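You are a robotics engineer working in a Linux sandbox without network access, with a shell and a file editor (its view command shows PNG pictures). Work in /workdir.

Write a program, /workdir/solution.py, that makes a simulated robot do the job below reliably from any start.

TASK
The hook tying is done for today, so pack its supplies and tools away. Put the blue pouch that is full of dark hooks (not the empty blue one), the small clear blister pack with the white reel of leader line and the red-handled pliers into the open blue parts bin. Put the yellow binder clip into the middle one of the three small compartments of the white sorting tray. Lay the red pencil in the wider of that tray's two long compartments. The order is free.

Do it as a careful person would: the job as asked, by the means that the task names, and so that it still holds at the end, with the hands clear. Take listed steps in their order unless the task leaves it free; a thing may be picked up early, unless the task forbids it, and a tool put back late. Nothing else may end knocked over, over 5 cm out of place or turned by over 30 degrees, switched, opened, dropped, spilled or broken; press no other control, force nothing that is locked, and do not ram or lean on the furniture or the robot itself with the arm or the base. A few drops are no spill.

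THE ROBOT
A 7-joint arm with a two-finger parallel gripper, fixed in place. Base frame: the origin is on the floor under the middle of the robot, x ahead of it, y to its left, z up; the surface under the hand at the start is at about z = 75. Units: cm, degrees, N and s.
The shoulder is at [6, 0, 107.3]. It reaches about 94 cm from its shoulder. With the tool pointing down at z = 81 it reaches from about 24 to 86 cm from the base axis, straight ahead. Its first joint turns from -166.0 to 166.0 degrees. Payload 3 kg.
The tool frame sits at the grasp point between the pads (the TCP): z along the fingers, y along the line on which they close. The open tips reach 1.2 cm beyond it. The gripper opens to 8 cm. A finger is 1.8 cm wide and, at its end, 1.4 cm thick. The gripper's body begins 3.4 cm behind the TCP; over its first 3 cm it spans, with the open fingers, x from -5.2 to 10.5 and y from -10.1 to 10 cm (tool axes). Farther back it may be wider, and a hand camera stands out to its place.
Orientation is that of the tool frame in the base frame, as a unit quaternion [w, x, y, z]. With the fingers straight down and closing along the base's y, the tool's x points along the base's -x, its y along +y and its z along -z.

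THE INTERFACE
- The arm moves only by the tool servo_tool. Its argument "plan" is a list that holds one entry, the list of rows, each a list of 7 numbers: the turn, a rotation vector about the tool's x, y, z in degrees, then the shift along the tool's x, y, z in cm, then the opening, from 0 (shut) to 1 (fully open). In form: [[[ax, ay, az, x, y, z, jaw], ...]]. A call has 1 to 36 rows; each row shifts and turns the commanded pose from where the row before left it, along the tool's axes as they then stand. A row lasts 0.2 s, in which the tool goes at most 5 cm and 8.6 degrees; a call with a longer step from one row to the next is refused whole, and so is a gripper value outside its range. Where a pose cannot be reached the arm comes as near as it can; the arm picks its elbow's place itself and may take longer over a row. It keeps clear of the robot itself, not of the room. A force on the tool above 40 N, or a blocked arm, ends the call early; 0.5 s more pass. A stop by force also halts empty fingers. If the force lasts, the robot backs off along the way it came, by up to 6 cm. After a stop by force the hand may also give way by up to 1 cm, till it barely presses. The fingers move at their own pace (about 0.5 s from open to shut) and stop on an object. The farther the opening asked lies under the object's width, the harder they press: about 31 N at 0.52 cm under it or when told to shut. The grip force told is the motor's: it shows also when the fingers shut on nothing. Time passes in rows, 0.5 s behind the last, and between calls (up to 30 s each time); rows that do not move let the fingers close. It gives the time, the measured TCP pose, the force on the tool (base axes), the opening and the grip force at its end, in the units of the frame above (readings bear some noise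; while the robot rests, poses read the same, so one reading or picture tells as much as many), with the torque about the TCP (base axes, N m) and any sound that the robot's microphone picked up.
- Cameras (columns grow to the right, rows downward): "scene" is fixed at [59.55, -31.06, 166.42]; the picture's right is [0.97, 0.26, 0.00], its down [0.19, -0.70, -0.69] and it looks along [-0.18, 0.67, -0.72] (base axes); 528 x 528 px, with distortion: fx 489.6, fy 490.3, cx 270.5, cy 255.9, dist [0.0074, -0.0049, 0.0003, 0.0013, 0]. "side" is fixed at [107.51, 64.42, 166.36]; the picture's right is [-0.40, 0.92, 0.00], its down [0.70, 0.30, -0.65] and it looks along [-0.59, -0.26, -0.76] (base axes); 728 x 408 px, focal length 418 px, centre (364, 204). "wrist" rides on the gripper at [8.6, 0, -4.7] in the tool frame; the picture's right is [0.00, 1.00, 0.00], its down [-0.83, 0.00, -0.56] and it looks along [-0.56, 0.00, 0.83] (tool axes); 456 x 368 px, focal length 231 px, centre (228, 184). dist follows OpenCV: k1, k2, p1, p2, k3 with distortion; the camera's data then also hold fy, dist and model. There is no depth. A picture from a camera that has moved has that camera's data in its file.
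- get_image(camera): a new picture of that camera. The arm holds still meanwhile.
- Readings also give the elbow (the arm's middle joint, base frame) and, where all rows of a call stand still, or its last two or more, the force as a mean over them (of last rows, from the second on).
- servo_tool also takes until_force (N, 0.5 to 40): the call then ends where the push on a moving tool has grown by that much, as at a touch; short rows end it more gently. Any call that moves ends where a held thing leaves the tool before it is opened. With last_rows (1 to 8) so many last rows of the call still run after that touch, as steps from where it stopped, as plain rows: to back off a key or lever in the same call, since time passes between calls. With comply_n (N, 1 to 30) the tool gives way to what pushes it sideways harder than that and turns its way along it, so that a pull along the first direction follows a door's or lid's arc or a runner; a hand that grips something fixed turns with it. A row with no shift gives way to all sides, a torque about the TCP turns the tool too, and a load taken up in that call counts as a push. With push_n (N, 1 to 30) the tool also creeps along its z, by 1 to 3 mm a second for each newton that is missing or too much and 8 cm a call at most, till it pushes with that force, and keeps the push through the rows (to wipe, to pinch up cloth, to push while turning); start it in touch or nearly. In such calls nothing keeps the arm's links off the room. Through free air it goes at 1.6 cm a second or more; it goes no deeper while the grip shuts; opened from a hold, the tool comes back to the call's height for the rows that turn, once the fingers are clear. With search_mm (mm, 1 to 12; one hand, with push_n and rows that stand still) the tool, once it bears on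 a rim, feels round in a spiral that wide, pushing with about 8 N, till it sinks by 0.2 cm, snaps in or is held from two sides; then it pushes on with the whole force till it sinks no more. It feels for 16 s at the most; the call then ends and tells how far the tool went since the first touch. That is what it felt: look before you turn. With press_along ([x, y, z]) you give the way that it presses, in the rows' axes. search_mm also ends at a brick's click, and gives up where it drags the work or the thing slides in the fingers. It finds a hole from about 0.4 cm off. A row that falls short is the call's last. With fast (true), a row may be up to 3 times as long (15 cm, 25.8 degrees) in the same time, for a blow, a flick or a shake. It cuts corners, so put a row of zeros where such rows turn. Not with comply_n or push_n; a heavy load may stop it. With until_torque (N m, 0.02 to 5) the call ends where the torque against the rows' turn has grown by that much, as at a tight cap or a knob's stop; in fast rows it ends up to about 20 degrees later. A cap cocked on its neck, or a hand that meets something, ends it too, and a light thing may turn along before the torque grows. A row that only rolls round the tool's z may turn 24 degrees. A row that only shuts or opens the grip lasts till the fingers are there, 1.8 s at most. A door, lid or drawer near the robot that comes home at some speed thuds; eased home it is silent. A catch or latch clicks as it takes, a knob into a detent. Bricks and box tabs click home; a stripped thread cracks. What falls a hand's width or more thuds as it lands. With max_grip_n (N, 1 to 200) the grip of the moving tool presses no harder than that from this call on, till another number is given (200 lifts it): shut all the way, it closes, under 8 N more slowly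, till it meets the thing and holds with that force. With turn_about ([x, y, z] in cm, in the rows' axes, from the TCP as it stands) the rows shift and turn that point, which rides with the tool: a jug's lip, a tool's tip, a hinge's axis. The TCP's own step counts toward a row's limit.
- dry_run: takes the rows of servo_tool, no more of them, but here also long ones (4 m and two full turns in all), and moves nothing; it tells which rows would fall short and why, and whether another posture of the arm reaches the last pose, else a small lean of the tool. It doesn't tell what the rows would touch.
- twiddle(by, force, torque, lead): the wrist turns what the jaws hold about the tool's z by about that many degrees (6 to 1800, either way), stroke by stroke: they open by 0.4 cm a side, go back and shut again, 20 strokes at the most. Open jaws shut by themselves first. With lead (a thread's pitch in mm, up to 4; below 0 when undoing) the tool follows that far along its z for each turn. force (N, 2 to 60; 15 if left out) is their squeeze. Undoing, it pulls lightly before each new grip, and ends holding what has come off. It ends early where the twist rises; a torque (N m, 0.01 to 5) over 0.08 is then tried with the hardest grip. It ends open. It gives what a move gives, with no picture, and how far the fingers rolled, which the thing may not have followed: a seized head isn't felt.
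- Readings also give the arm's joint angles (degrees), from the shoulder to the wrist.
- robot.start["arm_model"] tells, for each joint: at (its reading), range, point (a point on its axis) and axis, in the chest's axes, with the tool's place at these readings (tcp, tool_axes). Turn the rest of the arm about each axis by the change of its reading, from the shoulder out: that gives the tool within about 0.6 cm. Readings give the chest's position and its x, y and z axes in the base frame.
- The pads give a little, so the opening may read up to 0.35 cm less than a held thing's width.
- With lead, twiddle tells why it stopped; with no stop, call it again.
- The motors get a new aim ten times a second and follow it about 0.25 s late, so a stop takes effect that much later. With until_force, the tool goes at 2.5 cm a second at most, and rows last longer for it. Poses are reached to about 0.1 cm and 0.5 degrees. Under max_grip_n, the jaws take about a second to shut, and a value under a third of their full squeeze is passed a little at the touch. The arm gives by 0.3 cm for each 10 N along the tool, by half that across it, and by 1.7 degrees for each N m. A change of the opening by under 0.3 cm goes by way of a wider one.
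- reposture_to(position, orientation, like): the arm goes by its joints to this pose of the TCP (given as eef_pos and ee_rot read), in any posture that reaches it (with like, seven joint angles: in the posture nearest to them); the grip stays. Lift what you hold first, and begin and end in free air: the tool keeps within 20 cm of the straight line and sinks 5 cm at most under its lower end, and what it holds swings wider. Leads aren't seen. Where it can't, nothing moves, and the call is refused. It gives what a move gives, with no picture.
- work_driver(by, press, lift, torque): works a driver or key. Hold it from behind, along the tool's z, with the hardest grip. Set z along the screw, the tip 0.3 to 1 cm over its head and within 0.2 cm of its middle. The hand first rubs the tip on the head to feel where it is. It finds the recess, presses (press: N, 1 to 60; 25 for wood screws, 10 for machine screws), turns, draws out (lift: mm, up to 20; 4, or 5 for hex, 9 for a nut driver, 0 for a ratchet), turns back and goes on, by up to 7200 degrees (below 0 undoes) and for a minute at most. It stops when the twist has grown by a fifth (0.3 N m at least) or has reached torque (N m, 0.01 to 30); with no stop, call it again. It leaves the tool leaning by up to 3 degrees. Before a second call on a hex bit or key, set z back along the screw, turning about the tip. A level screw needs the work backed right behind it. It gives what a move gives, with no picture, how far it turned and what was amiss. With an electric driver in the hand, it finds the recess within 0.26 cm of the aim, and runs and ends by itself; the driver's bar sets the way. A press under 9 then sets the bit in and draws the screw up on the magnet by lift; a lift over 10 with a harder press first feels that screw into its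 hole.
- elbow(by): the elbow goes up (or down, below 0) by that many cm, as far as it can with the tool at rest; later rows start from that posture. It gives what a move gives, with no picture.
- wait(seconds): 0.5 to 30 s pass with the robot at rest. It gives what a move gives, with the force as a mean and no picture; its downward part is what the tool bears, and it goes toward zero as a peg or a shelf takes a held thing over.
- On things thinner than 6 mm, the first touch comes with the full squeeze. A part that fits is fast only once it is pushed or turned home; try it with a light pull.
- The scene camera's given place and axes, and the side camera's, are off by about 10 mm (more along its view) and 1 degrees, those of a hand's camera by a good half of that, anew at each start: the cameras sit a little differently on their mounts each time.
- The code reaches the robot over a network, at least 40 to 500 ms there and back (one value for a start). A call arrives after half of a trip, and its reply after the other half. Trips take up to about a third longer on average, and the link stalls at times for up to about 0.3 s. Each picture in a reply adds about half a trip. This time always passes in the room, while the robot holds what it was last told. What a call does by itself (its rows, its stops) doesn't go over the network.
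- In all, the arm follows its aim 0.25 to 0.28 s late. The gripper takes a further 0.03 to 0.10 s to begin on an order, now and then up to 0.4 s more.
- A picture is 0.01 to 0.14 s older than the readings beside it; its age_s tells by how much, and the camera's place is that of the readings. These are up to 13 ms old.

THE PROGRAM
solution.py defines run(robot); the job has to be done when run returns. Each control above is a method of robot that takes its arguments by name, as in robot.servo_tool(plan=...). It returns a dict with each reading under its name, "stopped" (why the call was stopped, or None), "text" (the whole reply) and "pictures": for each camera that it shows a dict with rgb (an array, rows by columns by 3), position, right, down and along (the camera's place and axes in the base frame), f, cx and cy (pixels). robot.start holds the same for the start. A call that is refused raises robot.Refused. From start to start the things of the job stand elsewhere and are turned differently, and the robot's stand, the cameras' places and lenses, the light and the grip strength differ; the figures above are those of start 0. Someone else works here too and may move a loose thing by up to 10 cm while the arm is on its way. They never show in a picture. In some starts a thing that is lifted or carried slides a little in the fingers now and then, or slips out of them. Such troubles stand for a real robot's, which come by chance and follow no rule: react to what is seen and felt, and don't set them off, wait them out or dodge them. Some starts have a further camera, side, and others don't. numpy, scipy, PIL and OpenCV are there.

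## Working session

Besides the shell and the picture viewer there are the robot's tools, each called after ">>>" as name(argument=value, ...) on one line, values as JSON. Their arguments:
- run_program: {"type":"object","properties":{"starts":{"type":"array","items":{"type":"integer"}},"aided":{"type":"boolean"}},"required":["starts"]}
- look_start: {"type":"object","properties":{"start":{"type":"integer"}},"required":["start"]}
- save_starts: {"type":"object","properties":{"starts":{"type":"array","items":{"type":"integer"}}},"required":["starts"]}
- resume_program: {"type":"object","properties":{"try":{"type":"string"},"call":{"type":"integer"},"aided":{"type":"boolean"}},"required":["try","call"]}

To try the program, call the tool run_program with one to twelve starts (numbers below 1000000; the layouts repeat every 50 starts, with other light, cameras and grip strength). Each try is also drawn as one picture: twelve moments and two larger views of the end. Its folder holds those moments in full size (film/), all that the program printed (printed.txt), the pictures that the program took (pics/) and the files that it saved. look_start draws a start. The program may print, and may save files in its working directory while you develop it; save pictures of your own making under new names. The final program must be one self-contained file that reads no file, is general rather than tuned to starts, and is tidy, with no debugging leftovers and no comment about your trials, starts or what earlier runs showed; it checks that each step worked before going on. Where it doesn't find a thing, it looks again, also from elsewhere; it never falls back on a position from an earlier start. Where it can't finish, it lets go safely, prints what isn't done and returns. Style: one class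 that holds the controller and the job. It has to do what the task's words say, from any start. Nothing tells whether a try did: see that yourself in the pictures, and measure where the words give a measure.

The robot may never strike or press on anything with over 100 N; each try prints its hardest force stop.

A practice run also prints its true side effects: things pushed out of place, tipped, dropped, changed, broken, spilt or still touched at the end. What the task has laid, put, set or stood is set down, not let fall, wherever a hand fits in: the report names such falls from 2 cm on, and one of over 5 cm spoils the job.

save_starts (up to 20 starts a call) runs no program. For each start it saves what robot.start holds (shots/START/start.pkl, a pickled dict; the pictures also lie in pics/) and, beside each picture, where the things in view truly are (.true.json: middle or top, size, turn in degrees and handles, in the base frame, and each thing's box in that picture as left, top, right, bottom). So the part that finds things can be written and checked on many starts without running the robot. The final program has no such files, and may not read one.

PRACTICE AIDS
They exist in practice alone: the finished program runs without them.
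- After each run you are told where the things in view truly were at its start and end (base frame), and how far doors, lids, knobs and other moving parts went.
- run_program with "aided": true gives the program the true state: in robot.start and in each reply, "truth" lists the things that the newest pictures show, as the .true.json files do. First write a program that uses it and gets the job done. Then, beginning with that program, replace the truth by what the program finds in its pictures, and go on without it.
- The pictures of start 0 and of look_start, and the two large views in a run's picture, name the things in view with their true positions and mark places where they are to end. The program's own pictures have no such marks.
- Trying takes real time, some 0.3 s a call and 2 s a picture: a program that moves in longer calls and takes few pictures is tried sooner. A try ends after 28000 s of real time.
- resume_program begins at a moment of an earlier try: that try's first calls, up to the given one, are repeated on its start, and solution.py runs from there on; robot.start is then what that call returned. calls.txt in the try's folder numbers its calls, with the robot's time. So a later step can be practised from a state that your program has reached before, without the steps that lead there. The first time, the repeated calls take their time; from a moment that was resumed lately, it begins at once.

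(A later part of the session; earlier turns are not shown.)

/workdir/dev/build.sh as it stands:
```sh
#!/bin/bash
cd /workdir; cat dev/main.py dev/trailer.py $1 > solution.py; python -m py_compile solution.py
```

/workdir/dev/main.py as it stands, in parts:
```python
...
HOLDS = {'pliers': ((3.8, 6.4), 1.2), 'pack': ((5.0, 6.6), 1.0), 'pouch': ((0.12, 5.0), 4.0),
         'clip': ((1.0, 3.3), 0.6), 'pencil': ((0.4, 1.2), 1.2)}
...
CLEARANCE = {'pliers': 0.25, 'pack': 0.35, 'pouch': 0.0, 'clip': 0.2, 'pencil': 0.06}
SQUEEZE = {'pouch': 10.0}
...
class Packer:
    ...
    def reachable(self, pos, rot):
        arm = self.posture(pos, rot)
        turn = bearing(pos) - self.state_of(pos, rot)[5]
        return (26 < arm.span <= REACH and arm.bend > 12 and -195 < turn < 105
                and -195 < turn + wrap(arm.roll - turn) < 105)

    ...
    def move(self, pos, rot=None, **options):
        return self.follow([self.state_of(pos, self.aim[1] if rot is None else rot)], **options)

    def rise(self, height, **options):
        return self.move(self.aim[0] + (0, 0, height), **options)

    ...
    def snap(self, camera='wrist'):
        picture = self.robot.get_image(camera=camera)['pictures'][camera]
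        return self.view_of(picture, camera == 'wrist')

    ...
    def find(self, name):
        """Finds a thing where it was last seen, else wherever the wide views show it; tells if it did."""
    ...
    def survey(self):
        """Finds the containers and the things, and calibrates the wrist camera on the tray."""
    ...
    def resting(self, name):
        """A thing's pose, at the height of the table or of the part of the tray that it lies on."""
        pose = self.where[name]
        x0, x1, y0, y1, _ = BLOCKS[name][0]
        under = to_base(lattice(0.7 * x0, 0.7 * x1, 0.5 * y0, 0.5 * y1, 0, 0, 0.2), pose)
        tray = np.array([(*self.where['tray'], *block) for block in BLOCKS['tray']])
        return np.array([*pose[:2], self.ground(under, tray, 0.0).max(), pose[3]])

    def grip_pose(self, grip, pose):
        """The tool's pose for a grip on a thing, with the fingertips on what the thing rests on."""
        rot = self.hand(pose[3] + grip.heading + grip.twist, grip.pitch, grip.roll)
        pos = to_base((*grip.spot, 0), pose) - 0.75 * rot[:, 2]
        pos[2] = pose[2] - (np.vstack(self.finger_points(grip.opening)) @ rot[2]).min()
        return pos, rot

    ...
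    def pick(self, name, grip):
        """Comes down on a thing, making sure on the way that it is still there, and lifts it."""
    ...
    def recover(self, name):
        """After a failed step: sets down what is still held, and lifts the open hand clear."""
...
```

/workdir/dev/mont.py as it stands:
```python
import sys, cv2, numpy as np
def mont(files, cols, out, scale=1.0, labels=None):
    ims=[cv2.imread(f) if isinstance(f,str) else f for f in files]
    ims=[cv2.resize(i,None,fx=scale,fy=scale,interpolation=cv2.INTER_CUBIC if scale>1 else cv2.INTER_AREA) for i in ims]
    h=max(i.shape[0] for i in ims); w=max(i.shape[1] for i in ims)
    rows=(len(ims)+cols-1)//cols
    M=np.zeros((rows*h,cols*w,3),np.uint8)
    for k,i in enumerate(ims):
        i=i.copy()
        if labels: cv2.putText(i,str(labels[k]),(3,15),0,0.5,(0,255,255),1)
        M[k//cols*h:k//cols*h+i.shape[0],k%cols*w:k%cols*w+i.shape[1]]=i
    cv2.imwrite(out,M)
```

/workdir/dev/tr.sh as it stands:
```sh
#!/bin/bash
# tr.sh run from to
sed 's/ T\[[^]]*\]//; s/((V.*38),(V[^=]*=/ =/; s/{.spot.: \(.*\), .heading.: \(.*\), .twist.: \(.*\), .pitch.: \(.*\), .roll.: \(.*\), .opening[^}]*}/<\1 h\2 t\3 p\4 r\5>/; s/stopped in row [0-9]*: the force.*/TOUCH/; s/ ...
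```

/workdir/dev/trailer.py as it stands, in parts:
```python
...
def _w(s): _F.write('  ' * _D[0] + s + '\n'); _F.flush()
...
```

>>> run_program(starts=[1,2,7], aided=true)

```text
start 1: the program ran to its end; ended at 557 s after 292 calls; force stops 2, the hardest at 40 N; side effects: pencil was let fall 3 cm into its place; picture: runs/016_start1/film.png
truly, at the start (base frame, cm): hook pouch middle [61.1, 56.7, 76.0]; blue bin top [80.1, 11.7, 75.4], turned 2.0 degrees; leader line pack middle [40.2, 29.1, 76.0], turned -142.0 degrees; binder clip middle [15.9, 49.8, 75.4], turned -85.0 degrees; rig tray top [21.8, 57.7, 75.4], turned -40.0 degrees; pliers middle [56.9, 19.9, 75.8], turned -102.0 degrees; pencil middle [66.5, 32.7, 75.4], turned 135.0 degrees; rig tray top [25.6, 62.2, 75.4], turned -40.0 degrees; clip jaw middle [15.9, 50.8, 75.9], turned to -0.0 degrees (shut 0.0, open 24.0); sorting tray middle [24.3, 60.6, 76.7], turned -40.0 degrees
truly, at the end (base frame, cm): hook pouch middle [61.1, 56.7, 76.0]; blue bin top [80.1, 11.7, 75.4], turned 2.0 degrees; leader line pack middle [78.9, 8.6, 77.8], turned 2.0 degrees; binder clip middle [29.4, 71.5, 76.2], turned 126.0 degrees; rig tray top [21.8, 57.7, 75.4], turned -40.0 degrees; pliers middle [81.0, 10.0, 76.2], turned 86.0 degrees; pencil middle [24.9, 63.0, 75.8], turned -40.0 degrees; rig tray top [25.6, 62.2, 75.4], turned -40.0 degrees; sorting tray middle [24.3, 60.6, 76.7], turned -40.0 degrees; clip jaw middle [30.5, 71.2, 76.2], turned to -0.0 degrees (shut 0.0, open 24.0); spool of braid middle [30.4, 87.0, 76.1], turned -53.0 degrees; magnifying glass middle [41.8, 76.4, 75.9], turned 41.0 degrees; long wooden rule middle [28.2, 100.5, 75.1], turned 45.0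 degrees; foam board middle [58.2, 57.8, 75.3], turned -54.0 degrees
truly, parts that move: clip jaw turns from 0 (shut) to 24 (open) degrees: -0 at the start, -0 to -0 on the way, -0 at the end
pliers gap 8.8
pliers gap 8.3
pliers gap 8.0
pliers True
pack gap 8.0
pack gap 5.1
pack stopped in row 6: the force on the tool passed its limit at 40 N (the readings are from after the stop); the commanded pose is now the measured one
pack True
clip gap 4.2
clip gap 2.0
clip gap 1.0
Trouble: stopped in row 14: the force on the tool passed its limit at 40 N (the readings are from after the stop); the commanded pose is now the measured one
Trouble: the arm fell short
Trouble: the arm fell short
Trouble: the arm fell short
clip False
pencil gap 4.1
pencil there is no room to get at the pencil
pencil True

start 2: the program ran to its end; ended at 567 s after 269 calls; force stops 2, the hardest at 50 N; side effects: none; picture: runs/016_start2/film.png
truly, at the start (base frame, cm): hook pouch middle [54.0, 56.7, 76.0]; blue bin top [59.0, 5.4, 75.4], turned 40.0 degrees; leader line pack middle [19.5, 39.0, 76.0], turned 7.0 degrees; binder clip middle [34.8, 29.7, 75.4], turned 23.0 degrees; rig tray top [9.9, 56.4, 75.4], turned 7.0 degrees; pliers middle [47.4, 36.2, 75.8], turned 173.0 degrees; pencil middle [73.2, 20.0, 75.4], turned -110.0 degrees; rig tray top [9.1, 62.3, 75.4], turned 7.0 degrees; parts bin middle [59.0, 5.4, 81.2], turned 40.0 degrees; clip jaw middle [33.9, 29.3, 75.9], turned to -0.0 degrees (shut 0.0, open 24.0)
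truly, at the end (base frame, cm): hook pouch middle [54.0, 56.7, 76.0]; leader line pack middle [60.8, 3.8, 77.8], turned -50.0 degrees; binder clip middle [10.0, 56.1, 75.8], turned -86.0 degrees; rig tray top [9.9, 56.4, 75.4], turned 8.0 degrees; pliers middle [58.8, 4.8, 76.2], turned -49.0 degrees; pencil middle [9.5, 62.4, 75.8], turned -173.0 degrees; rig tray top [9.1, 62.3, 75.4], turned 8.0 degrees; sorting tray middle [9.4, 60.2, 76.7], turned 8.0 degrees; clip jaw middle [9.9, 57.1, 76.3], turned to -0.0 degrees (shut 0.0, open 24.0); spool of braid middle [23.3, 87.0, 76.1], turned -53.0 degrees; magnifying glass middle [33.2, 75.7, 75.9], turned 35.0 degrees
truly, parts that move: clip jaw turns from 0 (shut) to 24 (open) degrees: -0 at the start, -0 to -0 on the way, -0 at the end
pliers stopped in row 7: the force on the tool passed its limit at 50 N (the readings are from after the stop); the commanded pose is now the measured one
pliers True
pack stopped in row 7: the force on the tool passed its limit at 45 N (the readings are from after the stop); the commanded pose is now the measured one
pack True
clip gap 3.8
clip gap 2.8
clip gap 1.1
clip True
pencil gap 3.9
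pencil gap 2.1
pencil gap 1.3
pencil True

start 7: the program ran to its end; ended at 650 s after 332 calls; force stops 0; side effects: none; picture: runs/016_start7/film.png
truly, at the start (base frame, cm): hook pouch middle [54.0, 56.8, 76.0]; blue bin top [57.6, 9.9, 75.4], turned -80.0 degrees; leader line pack middle [33.7, 52.0, 76.0], turned -129.0 degrees; binder clip middle [23.3, 34.3, 75.4], turned 71.0 degrees; rig tray top [12.9, 62.9, 75.4], turned 95.0 degrees; pliers middle [33.4, 32.6, 75.8], turned -114.0 degrees; pencil middle [77.3, 33.3, 75.4], turned -47.0 degrees; rig tray top [7.0, 62.4, 75.4], turned 95.0 degrees; clip jaw middle [23.0, 33.3, 75.9], turned to -0.0 degrees (shut 0.0, open 24.0)
truly, at the end (base frame, cm): hook pouch middle [54.0, 56.8, 76.0]; blue bin top [57.6, 9.7, 75.4], turned -79.0 degrees; leader line pack middle [55.4, 9.7, 77.9], turned 101.0 degrees; binder clip middle [12.9, 63.0, 75.8], turned -174.0 degrees; rig tray top [12.9, 62.9, 75.4], turned 95.0 degrees; pliers middle [57.8, 11.2, 76.2], turned -178.0 degrees; pencil middle [7.1, 62.7, 75.8], turned -84.0 degrees; rig tray top [7.0, 62.4, 75.4], turned 95.0 degrees; sorting tray middle [9.1, 62.6, 76.7], turned 95.0 degrees; clip jaw middle [13.9, 63.1, 76.3], turned to -0.0 degrees (shut 0.0, open 24.0); spool of braid middle [23.3, 87.0, 76.1], turned -53.0 degrees; magnifying glass middle [33.2, 75.7, 75.9], turned 35.0 degrees; long wooden rule middle [21.1, 100.5, 75.1], turned 45.0 degrees
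truly, parts that move: clip jaw turns from 0 (shut) to 24 (open) degrees: -0 at the start, -0 to -0 on the way, -0 at the end
pliers gap 9.2
pliers gap 8.4
pliers gap 7.8
pliers True
pack gap 7.8
pack gap 4.2
pack gap 0.5
Trouble: a finger landed on something beside the pack
pack True
clip gap 4.0
clip gap 1.0
clip gap 0.7
clip True
pencil gap 4.1
pencil gap 2.1
pencil gap 1.1
pencil True
```

```bash
cd /workdir; W=150 dev/tr.sh 016_start1 | grep -n "" | sed -n '/GAP pliers/,$p' | grep -v "match(\|choose_place" | sed 's/ q\[[^]]*\]//' | awk 'NR<=22 || (NR>60 && NR<215)' | cut -c1-125
```

```text
52:GAP pliers 8.76
53:> drag_free(pliers)
54: choose_drag(pliers) = ([64.28 11.16 77.35],R,[-4.23 1.54 0. ])
55: #46 t101 p[60.04, 10.85, 86.37] g0.00 F[-0.2, 1.0, 1.2] 
56: #47 t102 p[59.97, 10.96, 79.9] g0.00 F[-0.3, -1.1, 1.0] 
57: #48 t105 p[59.98, 11.01, 77.79] g0.00 F[-0.5, -0.6, 1.9] TOUCH
58: #49 t106 p[59.98, 11.01, 77.79] g0.00 F[-1.4, -0.8, 4.4] 
59: #50 t110 p[64.48, 11.05, 78.01] g0.00 F[-0.7, -1.6, 3.2] 
60: #51 t111 p[64.38, 11.09, 79.91] g0.00 F[0.7, 0.6, 0.0] 
61:> recover(pliers)
62: #52 t112 p[64.38, 11.09, 79.9] g1.22 F[0.3, 1.0, -0.4] 
63: #53 t114 p[64.49, 11.08, 85.94] g1.22 F[-0.1, -0.2, 0.1] 
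64:> find(pliers)
65: #54 t117 p[67.97, 11.01, 92.39] g8.01 F[1.3, -0.9, 0.1] 
67:find = True
68:GAP pliers 8.33
69:> drag_free(pliers)
70: choose_drag(pliers) = ([64.72 11.01 77.35],R,[-4.23 1.54 0. ])
71: #56 t119 p[60.07, 10.69, 86.6] g0.02 F[0.2, 0.1, 0.2] 
72: #57 t121 p[60.18, 10.72, 80.01] g0.02 F[-0.5, -0.5, 0.2] 
73: #58 t124 p[60.14, 10.68, 77.79] g0.02 F[-0.3, -0.4, -0.1] TOUCH
74: #59 t125 p[60.14, 10.69, 77.79] g0.02 F[-0.5, -1.9, 4.8] 
117: #89 t184 p[79.19, 16.24, 100.33] g7.97 F[0.2, -0.1, 0.8] 
119: shows_inside(pliers,V24) = True
120:lies_in_place = True
121:> find(pack)
122: #91 t187 p[40.35, 33.4, 92.24] g7.97 F[-0.6, 0.2, 0.9] 
124:find = True
125:> choose_grip(pack)
127:choose_grip = <(0, 0) h90 t0 p10 r0>
128:> pick(pack,<(0, 0) h90 t0 p10 r0>)
129: #93 t191 p[40.01, 29.01, 85.37] g7.97 F[-0.2, -0.5, 0.7] 
130: #95 t192 p[40.07, 28.93, 79.96] g7.97 F[0.5, 0.0, 1.0] 
131: #97 t194 p[40.09, 28.94, 77.46] g7.97 F[-0.3, -0.3, -0.1] 
132: #98 t196 p[40.12, 28.99, 76.64] g7.97 F[0.8, -0.2, 0.1] 
133: #99 t198 p[40.12, 28.98, 76.62] g5.53 F[0.2, 0.8, -0.1] 
134: #100 t199 p[40.21, 28.91, 78.56] g5.53 F[0.1, -0.5, 0.3] 
135:#101 t206 p[61.59, 10.66, 88.29] g5.53 F[-0.7, 0.7, -0.5] 
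136:elbow #102 t208 p[61.58, 10.74, 88.34] g5.53 F[1.0, 0.2, -0.8] ['out of reach, approached as far as the arm can: row 1
137:#103 t210 p[61.61, 10.73, 79.32] g5.53 F[0.6, -0.6, 0.1] 
138:#104 t212 p[61.58, 10.8, 76.7] g5.53 F[0.1, 0.0, -0.3] 
139:#105 t214 p[61.57, 10.81, 76.69] g6.53 F[0.4, 0.3, 0.0] 
140:#106 t215 p[61.61, 10.79, 85.77] g6.53 F[0.0, -0.2, 0.1] 
141:> find(pack)
142: #107 t217 p[61.76, 6.48, 92.29] g8.00 F[0.6, 0.4, 0.7] 
144:find = True
145:GAP pack 7.97
146:> drag_free(pack)
147: choose_drag(pack) = ([66.15 11.01 77.56],R,[-4.23 1.54 0. ])
148: #109 t221 p[61.49, 10.74, 86.5] g0.00 F[0.8, -0.3, 1.3] 
149: #110 t223 p[61.52, 10.65, 80.04] g0.00 F[0.1, -0.6, 0.1] 
150: #111 t226 p[61.55, 10.73, 78.14] g0.00 F[-0.1, -0.4, 0.9] TOUCH
151: #112 t227 p[61.56, 10.73, 78.14] g0.00 F[-1.5, -0.9, 4.2] 
152: #113 t230 p[65.96, 10.92, 78.15] g0.00 F[-1.4, 0.5, 3.0] 
153: #114 t232 p[66.0, 10.99, 79.97] g0.00 F[1.2, 0.4, -0.1] 
154:> recover(pack)
155: #115 t233 p[66.0, 10.99, 79.97] g1.00 F[0.3, -0.2, 0.0] 
156: #116 t235 p[65.95, 10.92, 85.9] g1.00 F[0.1, -0.4, 0.5] 
157:> find(pack)
158: #117 t237 p[68.24, 10.9, 92.15] g8.01 F[-0.1, 0.2, 0.5] 
160:find = True
161:GAP pack 5.06
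162:> drag_free(pack)
163: choose_drag(pack) = ([67.06 11.03 77.56],R,[-4.5 0. 0. ])
164: #119 t240 p[62.49, 10.91, 86.35] g0.01 F[0.4, -0.9, 1.4] 
165: #120 t242 p[62.62, 10.86, 79.9] g0.01 F[0.0, 0.3, 0.2] 
166: #121 t244 p[62.57, 10.86, 78.15] g0.01 F[-0.2, -0.5, 1.5] TOUCH
167: #122 t246 p[62.58, 10.86, 78.14] g0.01 F[-2.6, -0.4, 4.8] 
168: #123 t247 p[63.65, 10.94, 78.16] g0.01 F[0.6, -0.5, -0.1] TOUCH
169:! drag_free RuntimeError('TOUCH
170:> recover(pack)
171: #124 t248 p[63.74, 11.01, 78.12] g1.01 F[-0.4, -0.4, 0.0] 
172: #125 t250 p[63.68, 10.97, 84.18] g1.01 F[0.2, -1.1, -0.5] 
173:> find(pack)
174: #126 t252 p[69.1, 10.94, 92.24] g7.96 F[-0.3, 0.6, -0.1] 
176:find = True
177:> choose_grip(pack)
179:choose_grip = <(0, 0) h0 t0 p-10 r0>
180:> pick(pack,<(0, 0) h0 t0 p-10 r0>)
181: #128 t256 p[65.42, 11.05, 85.34] g7.96 F[-0.4, -0.5, 0.3] 
182: #130 t258 p[65.48, 11.08, 80.05] g7.96 F[0.1, -0.2, 0.5] 
183: #132 t259 p[65.4, 11.01, 77.58] g7.96 F[-0.6, 0.5, 0.4] 
184: #133 t261 p[65.39, 11.06, 76.67] g7.96 F[-0.4, 0.1, 0.2] 
185: #134 t263 p[65.4, 11.06, 76.68] g5.84 F[-0.7, -1.1, -0.3] 
186: #135 t264 p[65.28, 11.04, 78.7] g5.84 F[0.0, 0.7, -0.7] 
187:> deliver(pack,<(0, 0) h0 t0 p-10 r0>)
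189: #136 t267 p[78.95, 9.23, 93.39] g5.84 F[0.7, -0.1, 0.3] 
190: #138 t273 p[78.9, 9.22, 81.58] g5.84 F[-0.2, -0.1, -0.7] 
191: #139 t274 p[78.9, 9.22, 81.59] g6.83 F[0.0, 0.8, 0.8] 
192: #140 t277 p[78.78, 9.22, 93.45] g6.83 F[-0.5, 0.9, -0.4] 
193:> lies_in_place(pack)
194: #141 t280 p[81.09, 7.28, 100.12] g7.99 F[0.5, -1.7, -0.4] 
196: shows_inside(pack,V34) = True
197:lies_in_place = True
198:> find(clip)
199: #143 t285 p[20.19, 51.18, 92.33] g7.99 F[0.8, 0.6, 0.6] 
200: elbow #144 t286 p[20.24, 51.14, 92.32] g7.99 F[0.4, 0.4, -0.6] ['out of reach, approached as far as the arm can: row 1
202:find = True
203:> choose_grip(clip)
205:choose_grip = <(0, 0) h0 t-20 p0 r0>
206:> pick(clip,<(0, 0) h0 t-20 p0 r0>)
207: #146 t294 p[16.27, 51.06, 85.66] g4.61 F[-0.7, 0.6, 0.6] 
208: #147 t296 p[16.04, 51.02, 85.08] g4.61 F[0.0, 0.2, 0.3] 
209: elbow #148 t297 p[16.01, 51.03, 85.09] g4.61 F[0.0, 0.0, -0.5] ['out of reach, approached as far as the arm can: ro
210: #150 t299 p[16.04, 51.24, 79.65] g4.61 F[-0.3, 0.2, 0.4] 
211: #152 t300 p[16.04, 51.07, 77.11] g4.61 F[0.9, 0.3, 0.3] 
212: #153 t302 p[16.04, 51.04, 76.32] g4.61 F[-0.7, -0.5, -1.0] 
213: #154 t304 p[16.04, 51.06, 76.33] g2.45 F[0.6, 0.8, 0.5] 
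214: #155 t305 p[16.01, 51.07, 78.19] g2.45 F[0.7, 0.5, -0.4] 
215:#156 t310 p[33.41, 71.35, 88.15] g2.45 F[-0.1, 0.8, 0.1] 
216:#157 t312 p[33.44, 71.3, 79.16] g2.45 F[0.6, -0.5, -0.8] 
217:#158 t314 p[33.38, 71.28, 78.03] g2.45 F[-0.6, 0.2, -0.2] TOUCH
218:#159 t315 p[33.38, 71.27, 78.04] g3.06 F[0.1, -0.3, 0.9] 
219:#160 t317 p[33.34, 71.32, 87.01] g3.06 F[-0.7, 0.9, 0.5] 
220:> find(clip)
221: #161 t319 p[29.09, 72.74, 92.36] g7.96 F[0.1, -0.7, 0.1] 
223:find = True
224:GAP clip 4.19
225:> drag_free(clip)
226: choose_drag(clip) = ([30.1 69.06 77.63],R,[3.45 2.89 0. ])
227: #163 t324 p[32.69, 72.01, 86.63] g0.01 F[0.0, 0.8, -0.1] 
228: #164 t326 p[32.73, 71.96, 80.09] g0.01 F[0.3, -0.1, -0.7] 
229: #165 t328 p[32.68, 72.05, 78.67] g0.01 F[-0.1, 0.7, 0.7] TOUCH
230: #166 t329 p[32.7, 72.08, 78.63] g0.01 F[0.2, -0.3, 3.9] 
231: #167 t332 p[30.3, 69.25, 77.75] g0.01 F[0.9, -0.1, 1.6] 
232: #168 t334 p[30.26, 69.18, 79.7] g0.01 F[1.1, 0.2, -0.1] 
233:> recover(clip)
234: #169 t335 p[30.26, 69.18, 79.71] g0.58 F[-0.8, 0.4, 1.4] 
235: #170 t337 p[30.2, 69.16, 85.62] g0.58 F[-0.7, -0.1, 0.1] 
236:> find(clip)
237: #171 t340 p[35.91, 69.33, 92.14] g8.02 F[0.1, 0.4, 0.5] 
239:find = True
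240:GAP clip 1.96
241:> drag_free(clip)
242: choose_drag(clip) = ([29.95 69.23 77.63],R,[3.45 2.89 0. ])
243: #173 t343 p[30.81, 70.41, 86.6] g0.01 F[0.7, 0.0, 0.0] 
244: #174 t345 p[30.9, 70.35, 80.05] g0.01 F[-0.2, 0.3, 0.5] 
245: #175 t348 p[30.92, 70.31, 78.03] g0.01 F[0.4, 0.0, 0.3] TOUCH
246: #176 t349 p[30.93, 70.34, 77.99] g0.01 F[0.0, -1.1, 3.6] 
247: #177 t351 p[30.01, 69.21, 77.91] g0.01 F[1.5, 0.5, 3.3] 
248: #178 t352 p[29.97, 69.11, 79.69] g0.01 F[0.2, 0.1, -0.5] 
249:> recover(clip)
250: #179 t354 p[29.97, 69.11, 79.68] g0.61 F[0.3, 1.0, 0.0] 
251: #180 t355 p[29.97, 69.14, 85.63] g0.61 F[0.5, 0.1, -0.2] 
252:> find(clip)
253: #181 t358 p[34.98, 68.81, 92.01] g7.97 F[-0.7, -0.5, 0.9] 
255:find = True
256:GAP clip 0.96
257:> find(clip)
258: #183 t360 p[34.82, 68.82, 91.99] g7.97 F[0.2, 0.2, 0.0] 
260:find = True
261:> choose_grip(clip)
262:> drag_free(clip)
263: choose_drag(clip) = ([30.11 69.67 77.63],R,[3.45 2.89 0. ])
264: #185 t362 p[30.06, 69.63, 86.28] g0.00 F[-0.1, -0.8, -0.3] 
265: #186 t364 p[30.16, 69.72, 79.83] g0.00 F[-0.5, 0.1, 0.9] 
266: #187 t367 p[30.09, 69.71, 78.14] g0.00 F[-0.4, -0.2, 0.7] TOUCH
267: #188 t368 p[30.11, 69.65, 77.87] g0.00 F[1.0, -0.5, 1.3] 
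268: #189 t372 p[33.47, 72.43, 76.22] g0.00 F[-0.3, -0.3, 1.0] TOUCH
269:! drag_free RuntimeError('TOUCH
270:> recover(clip)
271: #190 t373 p[33.47, 72.43, 76.22] g0.58 F[0.5, -0.1, 0.1] 
272: #191 t375 p[33.5, 72.45, 82.26] g0.58 F[0.0, 1.0, -0.1] 
273:> find(tray)
274: #192 t377 p[28.76, 60.64, 95.26] g7.98 F[0.4, -0.1, -0.7] 
276:find = True
277:> find(clip)
278: #194 t379 p[34.68, 68.82, 92.29] g7.98 F[-0.4, 0.6, -0.6] 
280:find = True
281:> choose_grip(clip)
282:> drag_free(clip)
283: choose_drag(clip) = ([29.86 69.89 77.63],R,[3.45 2.89 0. ])
284: #196 t382 p[29.87, 69.89, 86.65] g0.01 F[-0.1, -0.1, 0.9] 
285: #197 t383 p[29.78, 69.86, 80.24] g0.01 F[0.0, 0.2, 0.3] 
286: #198 t386 p[29.9, 69.93, 78.09] g0.01 F[0.9, 0.1, 0.9] TOUCH
287: #199 t387 p[29.86, 69.92, 78.02] g0.01 F[0.6, 0.3, 3.0] 
```

View /workdir/runs/016_start1/film.png

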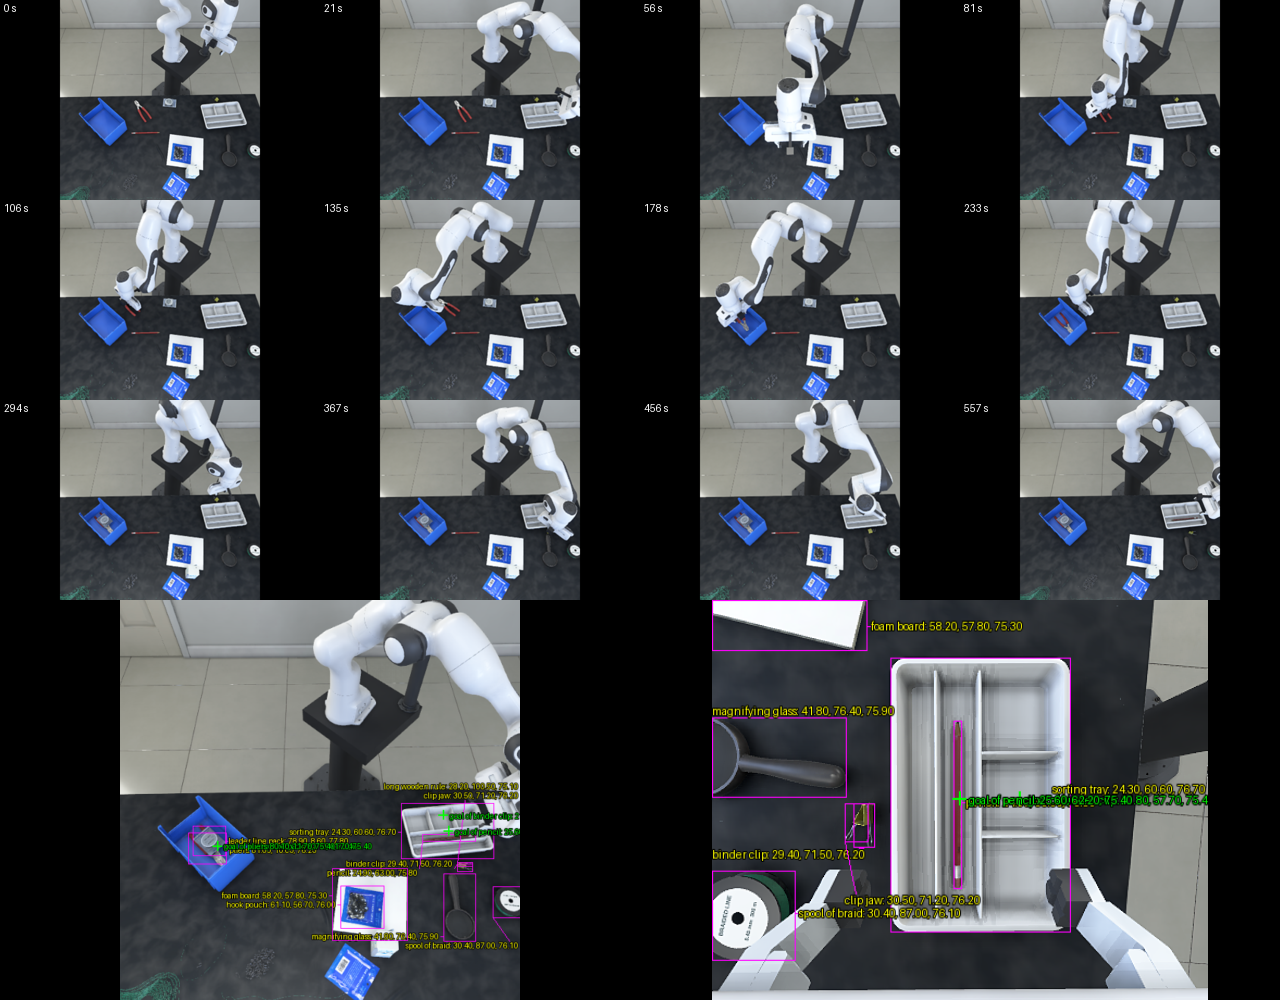

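```bash
cd /workdir; sed -n '162,168p' runs/016_start1/trace.txt | cut -c1-200; sed -n '287,310p' runs/016_start1/trace.txt | cut -c1-170; grep -n "find(bin)" -A4 runs/016_start1/trace.txt | cut -c1-200 | head; echo; grep -B4 "passed its limit" runs/016_start2/trace.txt | cut -c1-170;  grep -B6 -A3 "finger landed" runs/016_start7/trace.txt | cut -c1-170; grep -n "GAP clip 1.0\|GAP clip 0.7" -A12 runs/016_start7/trace.txt | cut -c1-130 | tail -14
```

```text
> drag_free(pack)
  choose_drag(pack) = ([67.06 11.03 77.56],R,[-4.5  0.   0. ])
  #119 t240 p[62.49, 10.91, 86.35] g0.01 F[0.4, -0.9, 1.4] T[-0.02, -0.02, 0.01] q[14, 22, -3, 121, 2, 35, 9]  
  #120 t242 p[62.62, 10.86, 79.9] g0.01 F[0.0, 0.3, 0.2] T[0.01, 0.0, 0.03] q[14, 30, -2, 120, 2, 29, 8]  
  #121 t244 p[62.57, 10.86, 78.15] g0.01 F[-0.2, -0.5, 1.5] T[0.02, 0.03, 0.02] q[13, 33, -2, 120, 3, 27, 8] stopped in row 9: the force on the tool changed by as much a 
  #122 t246 p[62.58, 10.86, 78.14] g0.01 F[-2.6, -0.4, 4.8] T[0.05, -0.02, 0.02] q[13, 33, -2, 120, 3, 27, 8]  
  #123 t247 p[63.65, 10.94, 78.16] g0.01 F[0.6, -0.5, -0.1] T[0.0, -0.01, -0.02] q[13, 34, -2, 117, 3, 28, 8] stopped in row 6: the force on the tool passed its limit at  
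  #199 t387 p[29.86, 69.92, 78.02] g0.01 F[0.6, 0.3, 3.0] T[0.02, 0.01, 0.02] q[77, 56, -8, 75, 9, 48, 66]  
  #200 t391 p[33.27, 72.79, 76.24] g0.01 F[-1.2, 0.3, 1.4] T[-0.05, -0.04, 0.02] q[74, 68, -8, 55, 9, 56, 65]  
! drag_free RuntimeError('the arm fell short')
> recover(clip)
  #201 t392 p[33.28, 72.78, 76.24] g0.61 F[0.3, 0.0, -0.1] T[0.04, 0.0, 0.03] q[74, 68, -8, 55, 9, 56, 65]  
  #202 t394 p[33.22, 72.77, 82.26] g0.61 F[-1.0, -0.6, -1.1] T[-0.02, 0.0, 0.03] q[74, 61, -8, 59, 8, 59, 65]  
> find(tray)
  #203 t396 p[28.89, 60.82, 95.32] g8.00 F[0.0, -0.2, 0.1] T[0.0, 0.0, -0.03] q[59, 34, 2, 87, 28, 77, 50]  
  match(tray,V44,[ 24.35  60.63  75.   320.21],14) = (1.00,[ 24.37  60.64  75.   320.23])
find = True
> find(clip)
  #205 t398 p[34.42, 69.02, 92.25] g8.00 F[0.3, -0.9, 0.3] T[-0.05, 0.02, -0.01] q[58, 56, 2, 55, 29, 82, 62]  
  match(clip,V45,[ 30.07  69.68  75.   134.8 ],14) = (0.98,[ 30.09  69.75  75.   134.82])
find = True
> choose_grip(clip)
> drag_free(clip)
  choose_drag(clip) = ([29.87 69.96 77.63],R,[3.45 2.89 0.  ])
  #207 t401 p[29.91, 70.04, 86.74] g0.00 F[-0.4, 0.0, 1.2] T[0.01, -0.03, -0.02] q[78, 48, -10, 76, 9, 55, 66]  
  #208 t402 p[29.95, 69.86, 80.13] g0.00 F[1.3, 0.2, 0.2] T[0.0, -0.01, 0.02] q[77, 54, -9, 76, 9, 50, 66]  
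  #209 t405 p[30.0, 69.96, 78.0] g0.00 F[-0.2, 0.5, 0.7] T[0.0, 0.01, 0.0] q[77, 56, -8, 74, 9, 49, 66] stopped in row 10: the force on the tool changed by as much  
  #210 t406 p[30.0, 69.99, 77.83] g0.00 F[0.5, -0.2, 2.8] T[0.01, 0.05, -0.04] q[77, 57, -8, 74, 9, 49, 66]  
  #211 t410 p[33.35, 72.82, 76.23] g0.00 F[-2.8, -1.9, 4.0] T[0.0, 0.02, -0.04] q[74, 68, -8, 54, 9, 56, 66]  
! drag_free RuntimeError('the arm fell short')
> recover(clip)
23:  > find(bin)
24-    #26 t66 p[80.54, 20.09, 102.24] g7.99 F[1.1, 0.3, -1.0] T[0.03, -0.02, -0.03] q[30, 45, -13, 63, -25, 71, -85]  
25-    match(bin,V13,[82.25 15.97 75.    0.  ],14) = (1.00,[80.23 11.8  75.    2.19])
26-  find = True
27-survey = True

  #37 t86 p[48.82, 35.51, 76.44] g5.21 F[1.0, 0.0, -0.7] T[-0.06, -0.01, -0.02] q[31, 33, 7, 123, -9, 23, -127]  
  #38 t88 p[49.02, 35.36, 78.44] g5.21 F[0.2, -0.2, -1.9] T[0.0, -0.02, 0.02] q[30, 30, 8, 124, -9, 25, -127]  
#39 t96 p[69.03, 16.01, 88.18] g5.21 F[-0.4, -0.8, -1.6] T[-0.01, 0.03, -0.03] q[42, 35, -30, 103, 23, 48, 49]  
elbow #40 t97 p[69.03, 15.95, 88.19] g5.21 F[-0.2, -0.4, -2.0] T[-0.03, -0.02, 0.0] q[34, 33, -22, 103, 16, 46, 53]  ['out of reach, approached as far as the arm can: row
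#41 t99 p[69.5, 16.36, 83.52] g5.21 F[-0.2, 0.1, -1.9] T[0.03, 0.0, 0.03] q[34, 40, -21, 98, 16, 48, 55] stopped in row 7: the force on the tool passed its limit at  
--
  #72 t168 p[19.75, 39.33, 76.48] g7.97 F[0.4, 0.2, -0.3] T[0.02, 0.0, 0.02] q[49, 23, 18, 143, -29, 25, -2]  
  #73 t170 p[19.74, 39.32, 76.49] g5.54 F[0.3, 0.7, 0.1] T[0.01, 0.0, -0.01] q[49, 23, 18, 143, -29, 25, -2]  
  #74 t172 p[19.59, 39.38, 78.44] g5.54 F[0.4, -0.6, -0.5] T[-0.03, -0.01, 0.01] q[47, 19, 20, 144, -26, 28, -4]  
#75 t178 p[70.28, 14.97, 88.11] g5.54 F[0.3, 0.4, -0.6] T[0.01, 0.02, 0.0] q[15, 34, -5, 96, 14, 54, 52]  
#76 t180 p[70.81, 14.84, 83.72] g5.54 F[0.3, 0.2, -0.6] T[0.06, 0.06, 0.02] q[17, 41, -6, 92, 11, 54, 55] stopped in row 7: the force on the tool passed its limit at  
  choose_place(pack,{'spot': (0, 0), 'heading': 180, 'twist': 15, 'pitch': 0, 'roll': 0, 'opening': 8.0}) = ([55.4   8.03 80.61],R)
choose_grip = {'spot': (0, 0), 'heading': 180, 'twist': 15, 'pitch': 0, 'roll': 0, 'opening': 8.0}
> pick(pack,{'spot': (0, 0), 'heading': 180, 'twist': 15, 'pitch': 0, 'roll': 0, 'opening': 8.0})
  #140 t290 p[54.66, 24.81, 85.04] g7.95 F[0.5, 0.5, 0.1] T[-0.01, 0.02, -0.01] q[41, 20, -13, 128, 9, 31, 84]  
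  #142 t292 p[54.51, 24.76, 79.69] g7.95 F[0.8, 0.4, 1.3] T[-0.01, 0.05, 0.04] q[39, 27, -11, 127, 12, 25, 81]  
  #144 t294 p[54.55, 24.87, 78.07] g7.95 F[-0.1, 0.4, 0.9] T[0.01, 0.0, 0.0] q[38, 30, -10, 126, 13, 24, 81] stopped in row 3: the force on the tool changed by as much a 
! pick RuntimeError('a finger landed on something beside the pack')
> recover(pack)
  #145 t295 p[54.49, 24.79, 84.16] g7.95 F[0.0, 0.4, -0.4] T[0.03, -0.03, 0.0] q[40, 21, -13, 128, 9, 30, 83]  
> find(bin)
278:GAP clip 1.01
279-> drag_free(clip)
280-  choose_drag(clip) = ([19.08 64.24 77.63],R,[4.5 0.  0. ])
281-  #193 t384 p[19.63, 64.37, 86.42] g0.00 F[-0.1, -0.3, 0.1] T[-0.02, -0.01, -0.01] q[77, 33, 0, 102, 0, 43, 78]  
282-  #194 t386 p[19.63, 64.25, 79.88] g0.00 F[0.1, -0.5, 0.6] T[-0.01, 0.03, -0.01] q[77, 40, 0, 101, 0, 37, 78]  
283-  #195 t389 p[19.67, 64.31, 78.11] g0.00 F[-0.7, -0.4, 1.4] T[-0.03, 0.05, 0.0] q[77, 42, 0, 100, 0, 36, 78] stopped in row 9:
284-  #196 t390 p[19.67, 64.32, 78.08] g0.00 F[0.1, -1.1, 3.7] T[0.07, 0.01, 0.03] q[77, 42, 0, 100, 0, 36, 78]  
285-  #197 t391 p[19.26, 64.27, 78.09] g0.00 F[1.1, 0.6, 3.9] T[0.08, -0.01, -0.01] q[78, 42, 0, 101, 0, 35, 78]  
286-  #198 t393 p[19.04, 64.19, 79.84] g0.00 F[0.7, -0.9, 0.5] T[0.02, 0.0, 0.0] q[78, 40, 0, 102, 0, 37, 79]  
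287-> recover(clip)
288-  #199 t394 p[19.03, 64.2, 79.84] g0.61 F[0.2, 0.1, -0.2] T[-0.01, -0.02, 0.03] q[78, 40, 0, 102, 0, 37, 79]  
289-  #200 t396 p[19.16, 64.19, 85.82] g0.61 F[-0.1, 0.6, 0.2] T[-0.04, 0.0, 0.01] q[77, 33, 0, 103, 0, 42, 79]  
290-> find(clip)
```

```bash
cd /workdir; cat > dev/x3.py <<'E'
def MAIN(P):
    P.survey()
    HOLDS['clip'] = ((1.0, 5.0), 0.6)
    for k, (cl, sq, off, h) in enumerate([(0.2, 200, 1.15, 90), (0.08, 10, 1.15, 270), (0.2, 10, 1.15, 90)]):
        CLEARANCE['clip'] = cl; SQUEEZE['clip'] = sq
        try:
            P.find('clip'); src = P.where['clip'].copy()
            for hh in (h, h + 180):
                g = SimpleNamespace(spot=(off, 0), heading=hh, twist=0, pitch=0, roll=0, opening=6.0)
                pos, rot = P.grip_pose(g, P.resting('clip'))
                if P.reachable(pos, rot): break
            P.pick('clip', g); _w('held V%d' % P.snap().id)
            P.rise(8.0); P.move(P.aim[0] + (5, 0, 0)); P.move(P.aim[0] - (5, 0, 0)); v = P.snap()
            print(k, 'gap', P.gap, [(t['name'], t['centre'], t.get('tilt')) for t in _LOG[-1]['truth'] if t['name'] == 'binder clip'], P.pos, v.id)
        except RuntimeError as e: print(k, e, P.gap)
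        P.recover('clip')
E
dev/build.sh dev/x3.py
```

```text
(no output)
```

>>> run_program(starts=[2,7], aided=true)

```text
start 2: the program ran to its end; ended at 211 s after 115 calls; force stops 0; side effects: yellow clip was dropped, not set down; binder clip was let fall 20 cm into its place; picture: runs/017_start2/film.png
truly, at the start (base frame, cm): hook pouch middle [54.0, 56.7, 76.0]; blue bin top [59.0, 5.4, 75.4], turned 40.0 degrees; leader line pack middle [19.5, 39.0, 76.0], turned 7.0 degrees; binder clip middle [34.8, 29.7, 75.4], turned 23.0 degrees; rig tray top [9.9, 56.4, 75.4], turned 7.0 degrees; pliers middle [47.4, 36.2, 75.8], turned 173.0 degrees; pencil middle [73.2, 20.0, 75.4], turned -110.0 degrees; rig tray top [9.1, 62.3, 75.4], turned 7.0 degrees; parts bin middle [59.0, 5.4, 81.2], turned 40.0 degrees; clip jaw middle [33.9, 29.3, 75.9], turned to -0.0 degrees (shut 0.0, open 24.0)
truly, at the end (base frame, cm): hook pouch middle [54.0, 56.7, 76.0]; leader line pack middle [19.5, 39.0, 76.0], turned 7.0 degrees; binder clip middle [37.1, 35.0, 76.2], turned -126.0 degrees; rig tray top [9.9, 56.4, 75.4], turned 7.0 degrees; pliers middle [47.4, 36.2, 75.8], turned 173.0 degrees; pencil middle [73.2, 20.0, 75.4], turned -110.0 degrees; rig tray top [9.1, 62.3, 75.4], turned 7.0 degrees; clip jaw middle [38.2, 35.2, 76.2], turned to -0.0 degrees (shut 0.0, open 24.0); parts bin middle [59.0, 5.4, 81.2], turned 40.0 degrees; foam board middle [51.1, 57.8, 75.3], turned -54.0 degrees; sorting tray middle [9.4, 60.2, 76.7], turned 7.0 degrees
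truly, parts that move: clip jaw turns from 0 (shut) to 24 (open) degrees: -0 at the start, -0 to -0 on the way, -0 at the end
0 gap 2.22 [('binder clip', [35.5, 29.8, 85.3], 23)] [34.75 29.78 86.45] 18
1 the clip has moved 5.98
2 the clip has moved 6.0

start 7: the program ran to its end; ended at 203 s after 114 calls; force stops 0; side effects: yellow clip is still touched; yellow clip/jaw is still touched; picture: runs/017_start7/film.png
truly, at the start (base frame, cm): hook pouch middle [54.0, 56.8, 76.0]; blue bin top [57.6, 9.9, 75.4], turned -80.0 degrees; leader line pack middle [33.7, 52.0, 76.0], turned -129.0 degrees; binder clip middle [23.3, 34.3, 75.4], turned 71.0 degrees; rig tray top [12.9, 62.9, 75.4], turned 95.0 degrees; pliers middle [33.4, 32.6, 75.8], turned -114.0 degrees; pencil middle [77.3, 33.3, 75.4], turned -47.0 degrees; rig tray top [7.0, 62.4, 75.4], turned 95.0 degrees; clip jaw middle [23.0, 33.3, 75.9], turned to -0.0 degrees (shut 0.0, open 24.0)
truly, at the end (base frame, cm): hook pouch middle [54.0, 56.8, 76.0]; blue bin top [57.6, 9.9, 75.4], turned -80.0 degrees; leader line pack middle [33.7, 52.0, 76.0], turned -129.0 degrees; binder clip middle [20.0, 46.3, 81.6], turned 98.0 degrees; rig tray top [12.9, 62.9, 75.4], turned 95.0 degrees; pliers middle [33.4, 32.6, 75.8], turned -114.0 degrees; pencil middle [77.3, 33.3, 75.4], turned -47.0 degrees; rig tray top [7.0, 62.4, 75.4], turned 95.0 degrees; clip jaw middle [20.1, 45.3, 82.1], turned to -0.0 degrees (shut 0.0, open 24.0); sorting tray middle [9.1, 62.6, 76.7], turned 95.0 degrees; foam board middle [51.1, 57.8, 75.3], turned -54.0 degrees; magnifying glass middle [33.2, 75.7, 75.9], turned 35.0 degrees; spool of braid middle [23.3, 87.0, 76.1], turned -53.0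 degrees; milk carton middle [58.9, 67.5, 81.2], turned 40.0 degrees
truly, parts that move: clip jaw turns from 0 (shut) to 24 (open) degrees: -0 at the start, -0 to -0 on the way, -0 at the end
0 gap 2.77 [('binder clip', [23.9, 34.9, 85.4], 17)] [23.25 34.34 86.43] 18
1 the clip has moved 6.0
2 gap 2.83 [('binder clip', [20.0, 45.9, 85.4], 17)] [20.07 45.2  86.44] 47
```

```bash
cd /workdir; W=150 dev/tr.sh 016_start7 | grep -A32 "GAP pack 0.5" | sed 's/ q\[[^]]*\]//' | cut -c1-120 | grep -v "choose_place"; grep -n "match(bin" runs/016_start7/trace.txt | head -2 | cut -c1-150
```

```text
24:    match(bin,V13,[58.34 10.29 75.   98.  ],14) = (1.00,[ 57.61   9.92  74.84 280.08])
116:  match(bin,V24,[ 57.61   9.92  74.84 280.08],12) = (1.00,[ 57.57   9.76  74.83 280.76])
```

```bash
cd /workdir; W=150 dev/tr.sh 016_start7 | grep -B16 -A24 "finger landed" | sed 's/ q\[[^]]*\]//' | cut -c1-120 | grep -v "choose_place"
```

```text
 #135 t279 p[54.64, 25.75, 86.4] g0.97 F[0.8, -0.5, 0.1] 
> find(bin)
 #136 t281 p[59.07, 14.14, 102.14] g7.95 F[-0.6, 0.4, -0.4] 
 match(bin,V32,[ 57.57 9.76 74.83 280.76],14) = (1.00,[ 57.6 9.78 74.81 280.95])
find = True
> find(pack)
 #138 t284 p[56.3, 27.13, 92.1] g7.95 F[0.1, -0.3, 0.1] 
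 match(pack,V33,[ 54.94 22.76 75. 102.08],14) = (0.94,[ 54.58 24.78 75. 101.47])
find = True
> choose_grip(pack)
choose_grip = <(0, 0) h180 t15 p0 r0>
> pick(pack,<(0, 0) h180 t15 p0 r0>)
 #140 t290 p[54.66, 24.81, 85.04] g7.95 F[0.5, 0.5, 0.1] 
 #142 t292 p[54.51, 24.76, 79.69] g7.95 F[0.8, 0.4, 1.3] 
 #144 t294 p[54.55, 24.87, 78.07] g7.95 F[-0.1, 0.4, 0.9] TOUCH
! pick RuntimeError('a finger landed on something beside the pack')
> recover(pack)
 #145 t295 p[54.49, 24.79, 84.16] g7.95 F[0.0, 0.4, -0.4] 
> find(bin)
 #146 t298 p[60.21, 6.14, 102.4] g7.95 F[0.2, 0.0, 0.0] 
 match(bin,V36,[ 57.6 9.78 74.81 280.95],14) = (1.00,[ 57.6 9.84 74.79 280.95])
find = True
> find(pack)
 #148 t300 p[57.19, 21.19, 92.24] g7.95 F[0.7, -0.3, -0.1] 
 match(pack,V37,[ 54.59 24.84 74.93 101.37],14) = (0.93,[ 54.45 24.89 75. 102.16])
find = True
> choose_grip(pack)
choose_grip = <(0, 0) h180 t0 p10 r0>
> pick(pack,<(0, 0) h180 t0 p10 r0>)
 #150 t303 p[54.49, 24.8, 85.33] g7.95 F[0.9, 0.6, -1.0] 
 #152 t306 p[54.43, 24.8, 80.06] g7.95 F[0.2, 0.4, 0.9] 
 #154 t307 p[54.45, 24.82, 77.65] g7.95 F[-0.2, 0.1, 0.5] 
 #155 t309 p[54.33, 24.88, 76.79] g7.95 F[-0.5, -0.1, -0.3] 
 #156 t310 p[54.32, 24.87, 76.56] g7.95 F[0.1, 0.2, 0.1] 
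 #157 t312 p[54.34, 24.88, 76.58] g5.87 F[0.3, -1.3, -0.7] 
 #158 t314 p[54.34, 24.88, 78.64] g5.87 F[-0.3, -0.3, -0.3] 
> deliver(pack,<(0, 0) h180 t0 p10 r0>)
 #159 t321 p[55.0, 9.49, 93.55] g5.87 F[-0.2, -0.5, 1.2] 
```

```bash
cd /workdir; cat dev/sv2.py; python dev/sv2.py 2 1.5 016_start7:33,35,37,39
```

```text
import sys,glob,pickle,cv2,numpy as np; sys.path.insert(0,'/workdir/dev')
from mont import mont
# sv2.py cols scale run:idx,idx run:idx ...
ims=[];labs=[]
for a in sys.argv[3:]:
    r,ii=a.split(':'); L=pickle.load(open('/workdir/runs/'+r+'/log.pkl','rb'))
    for k in [k for a in ii.split(',') for k in (range(int(a.split('-')[0]),int(a.split('-')[1])+1) if '-' in a else [int(a)]) if k<len(L)]:
        ims.append(cv2.resize(L[k]['pic']['rgb'][...,::-1].copy(),(456,368))); labs.append(r.replace('start','')+' V%d'%k)
mont(ims,int(sys.argv[1]),'/workdir/dev/a.png',scale=float(sys.argv[2]),labels=labs)
```

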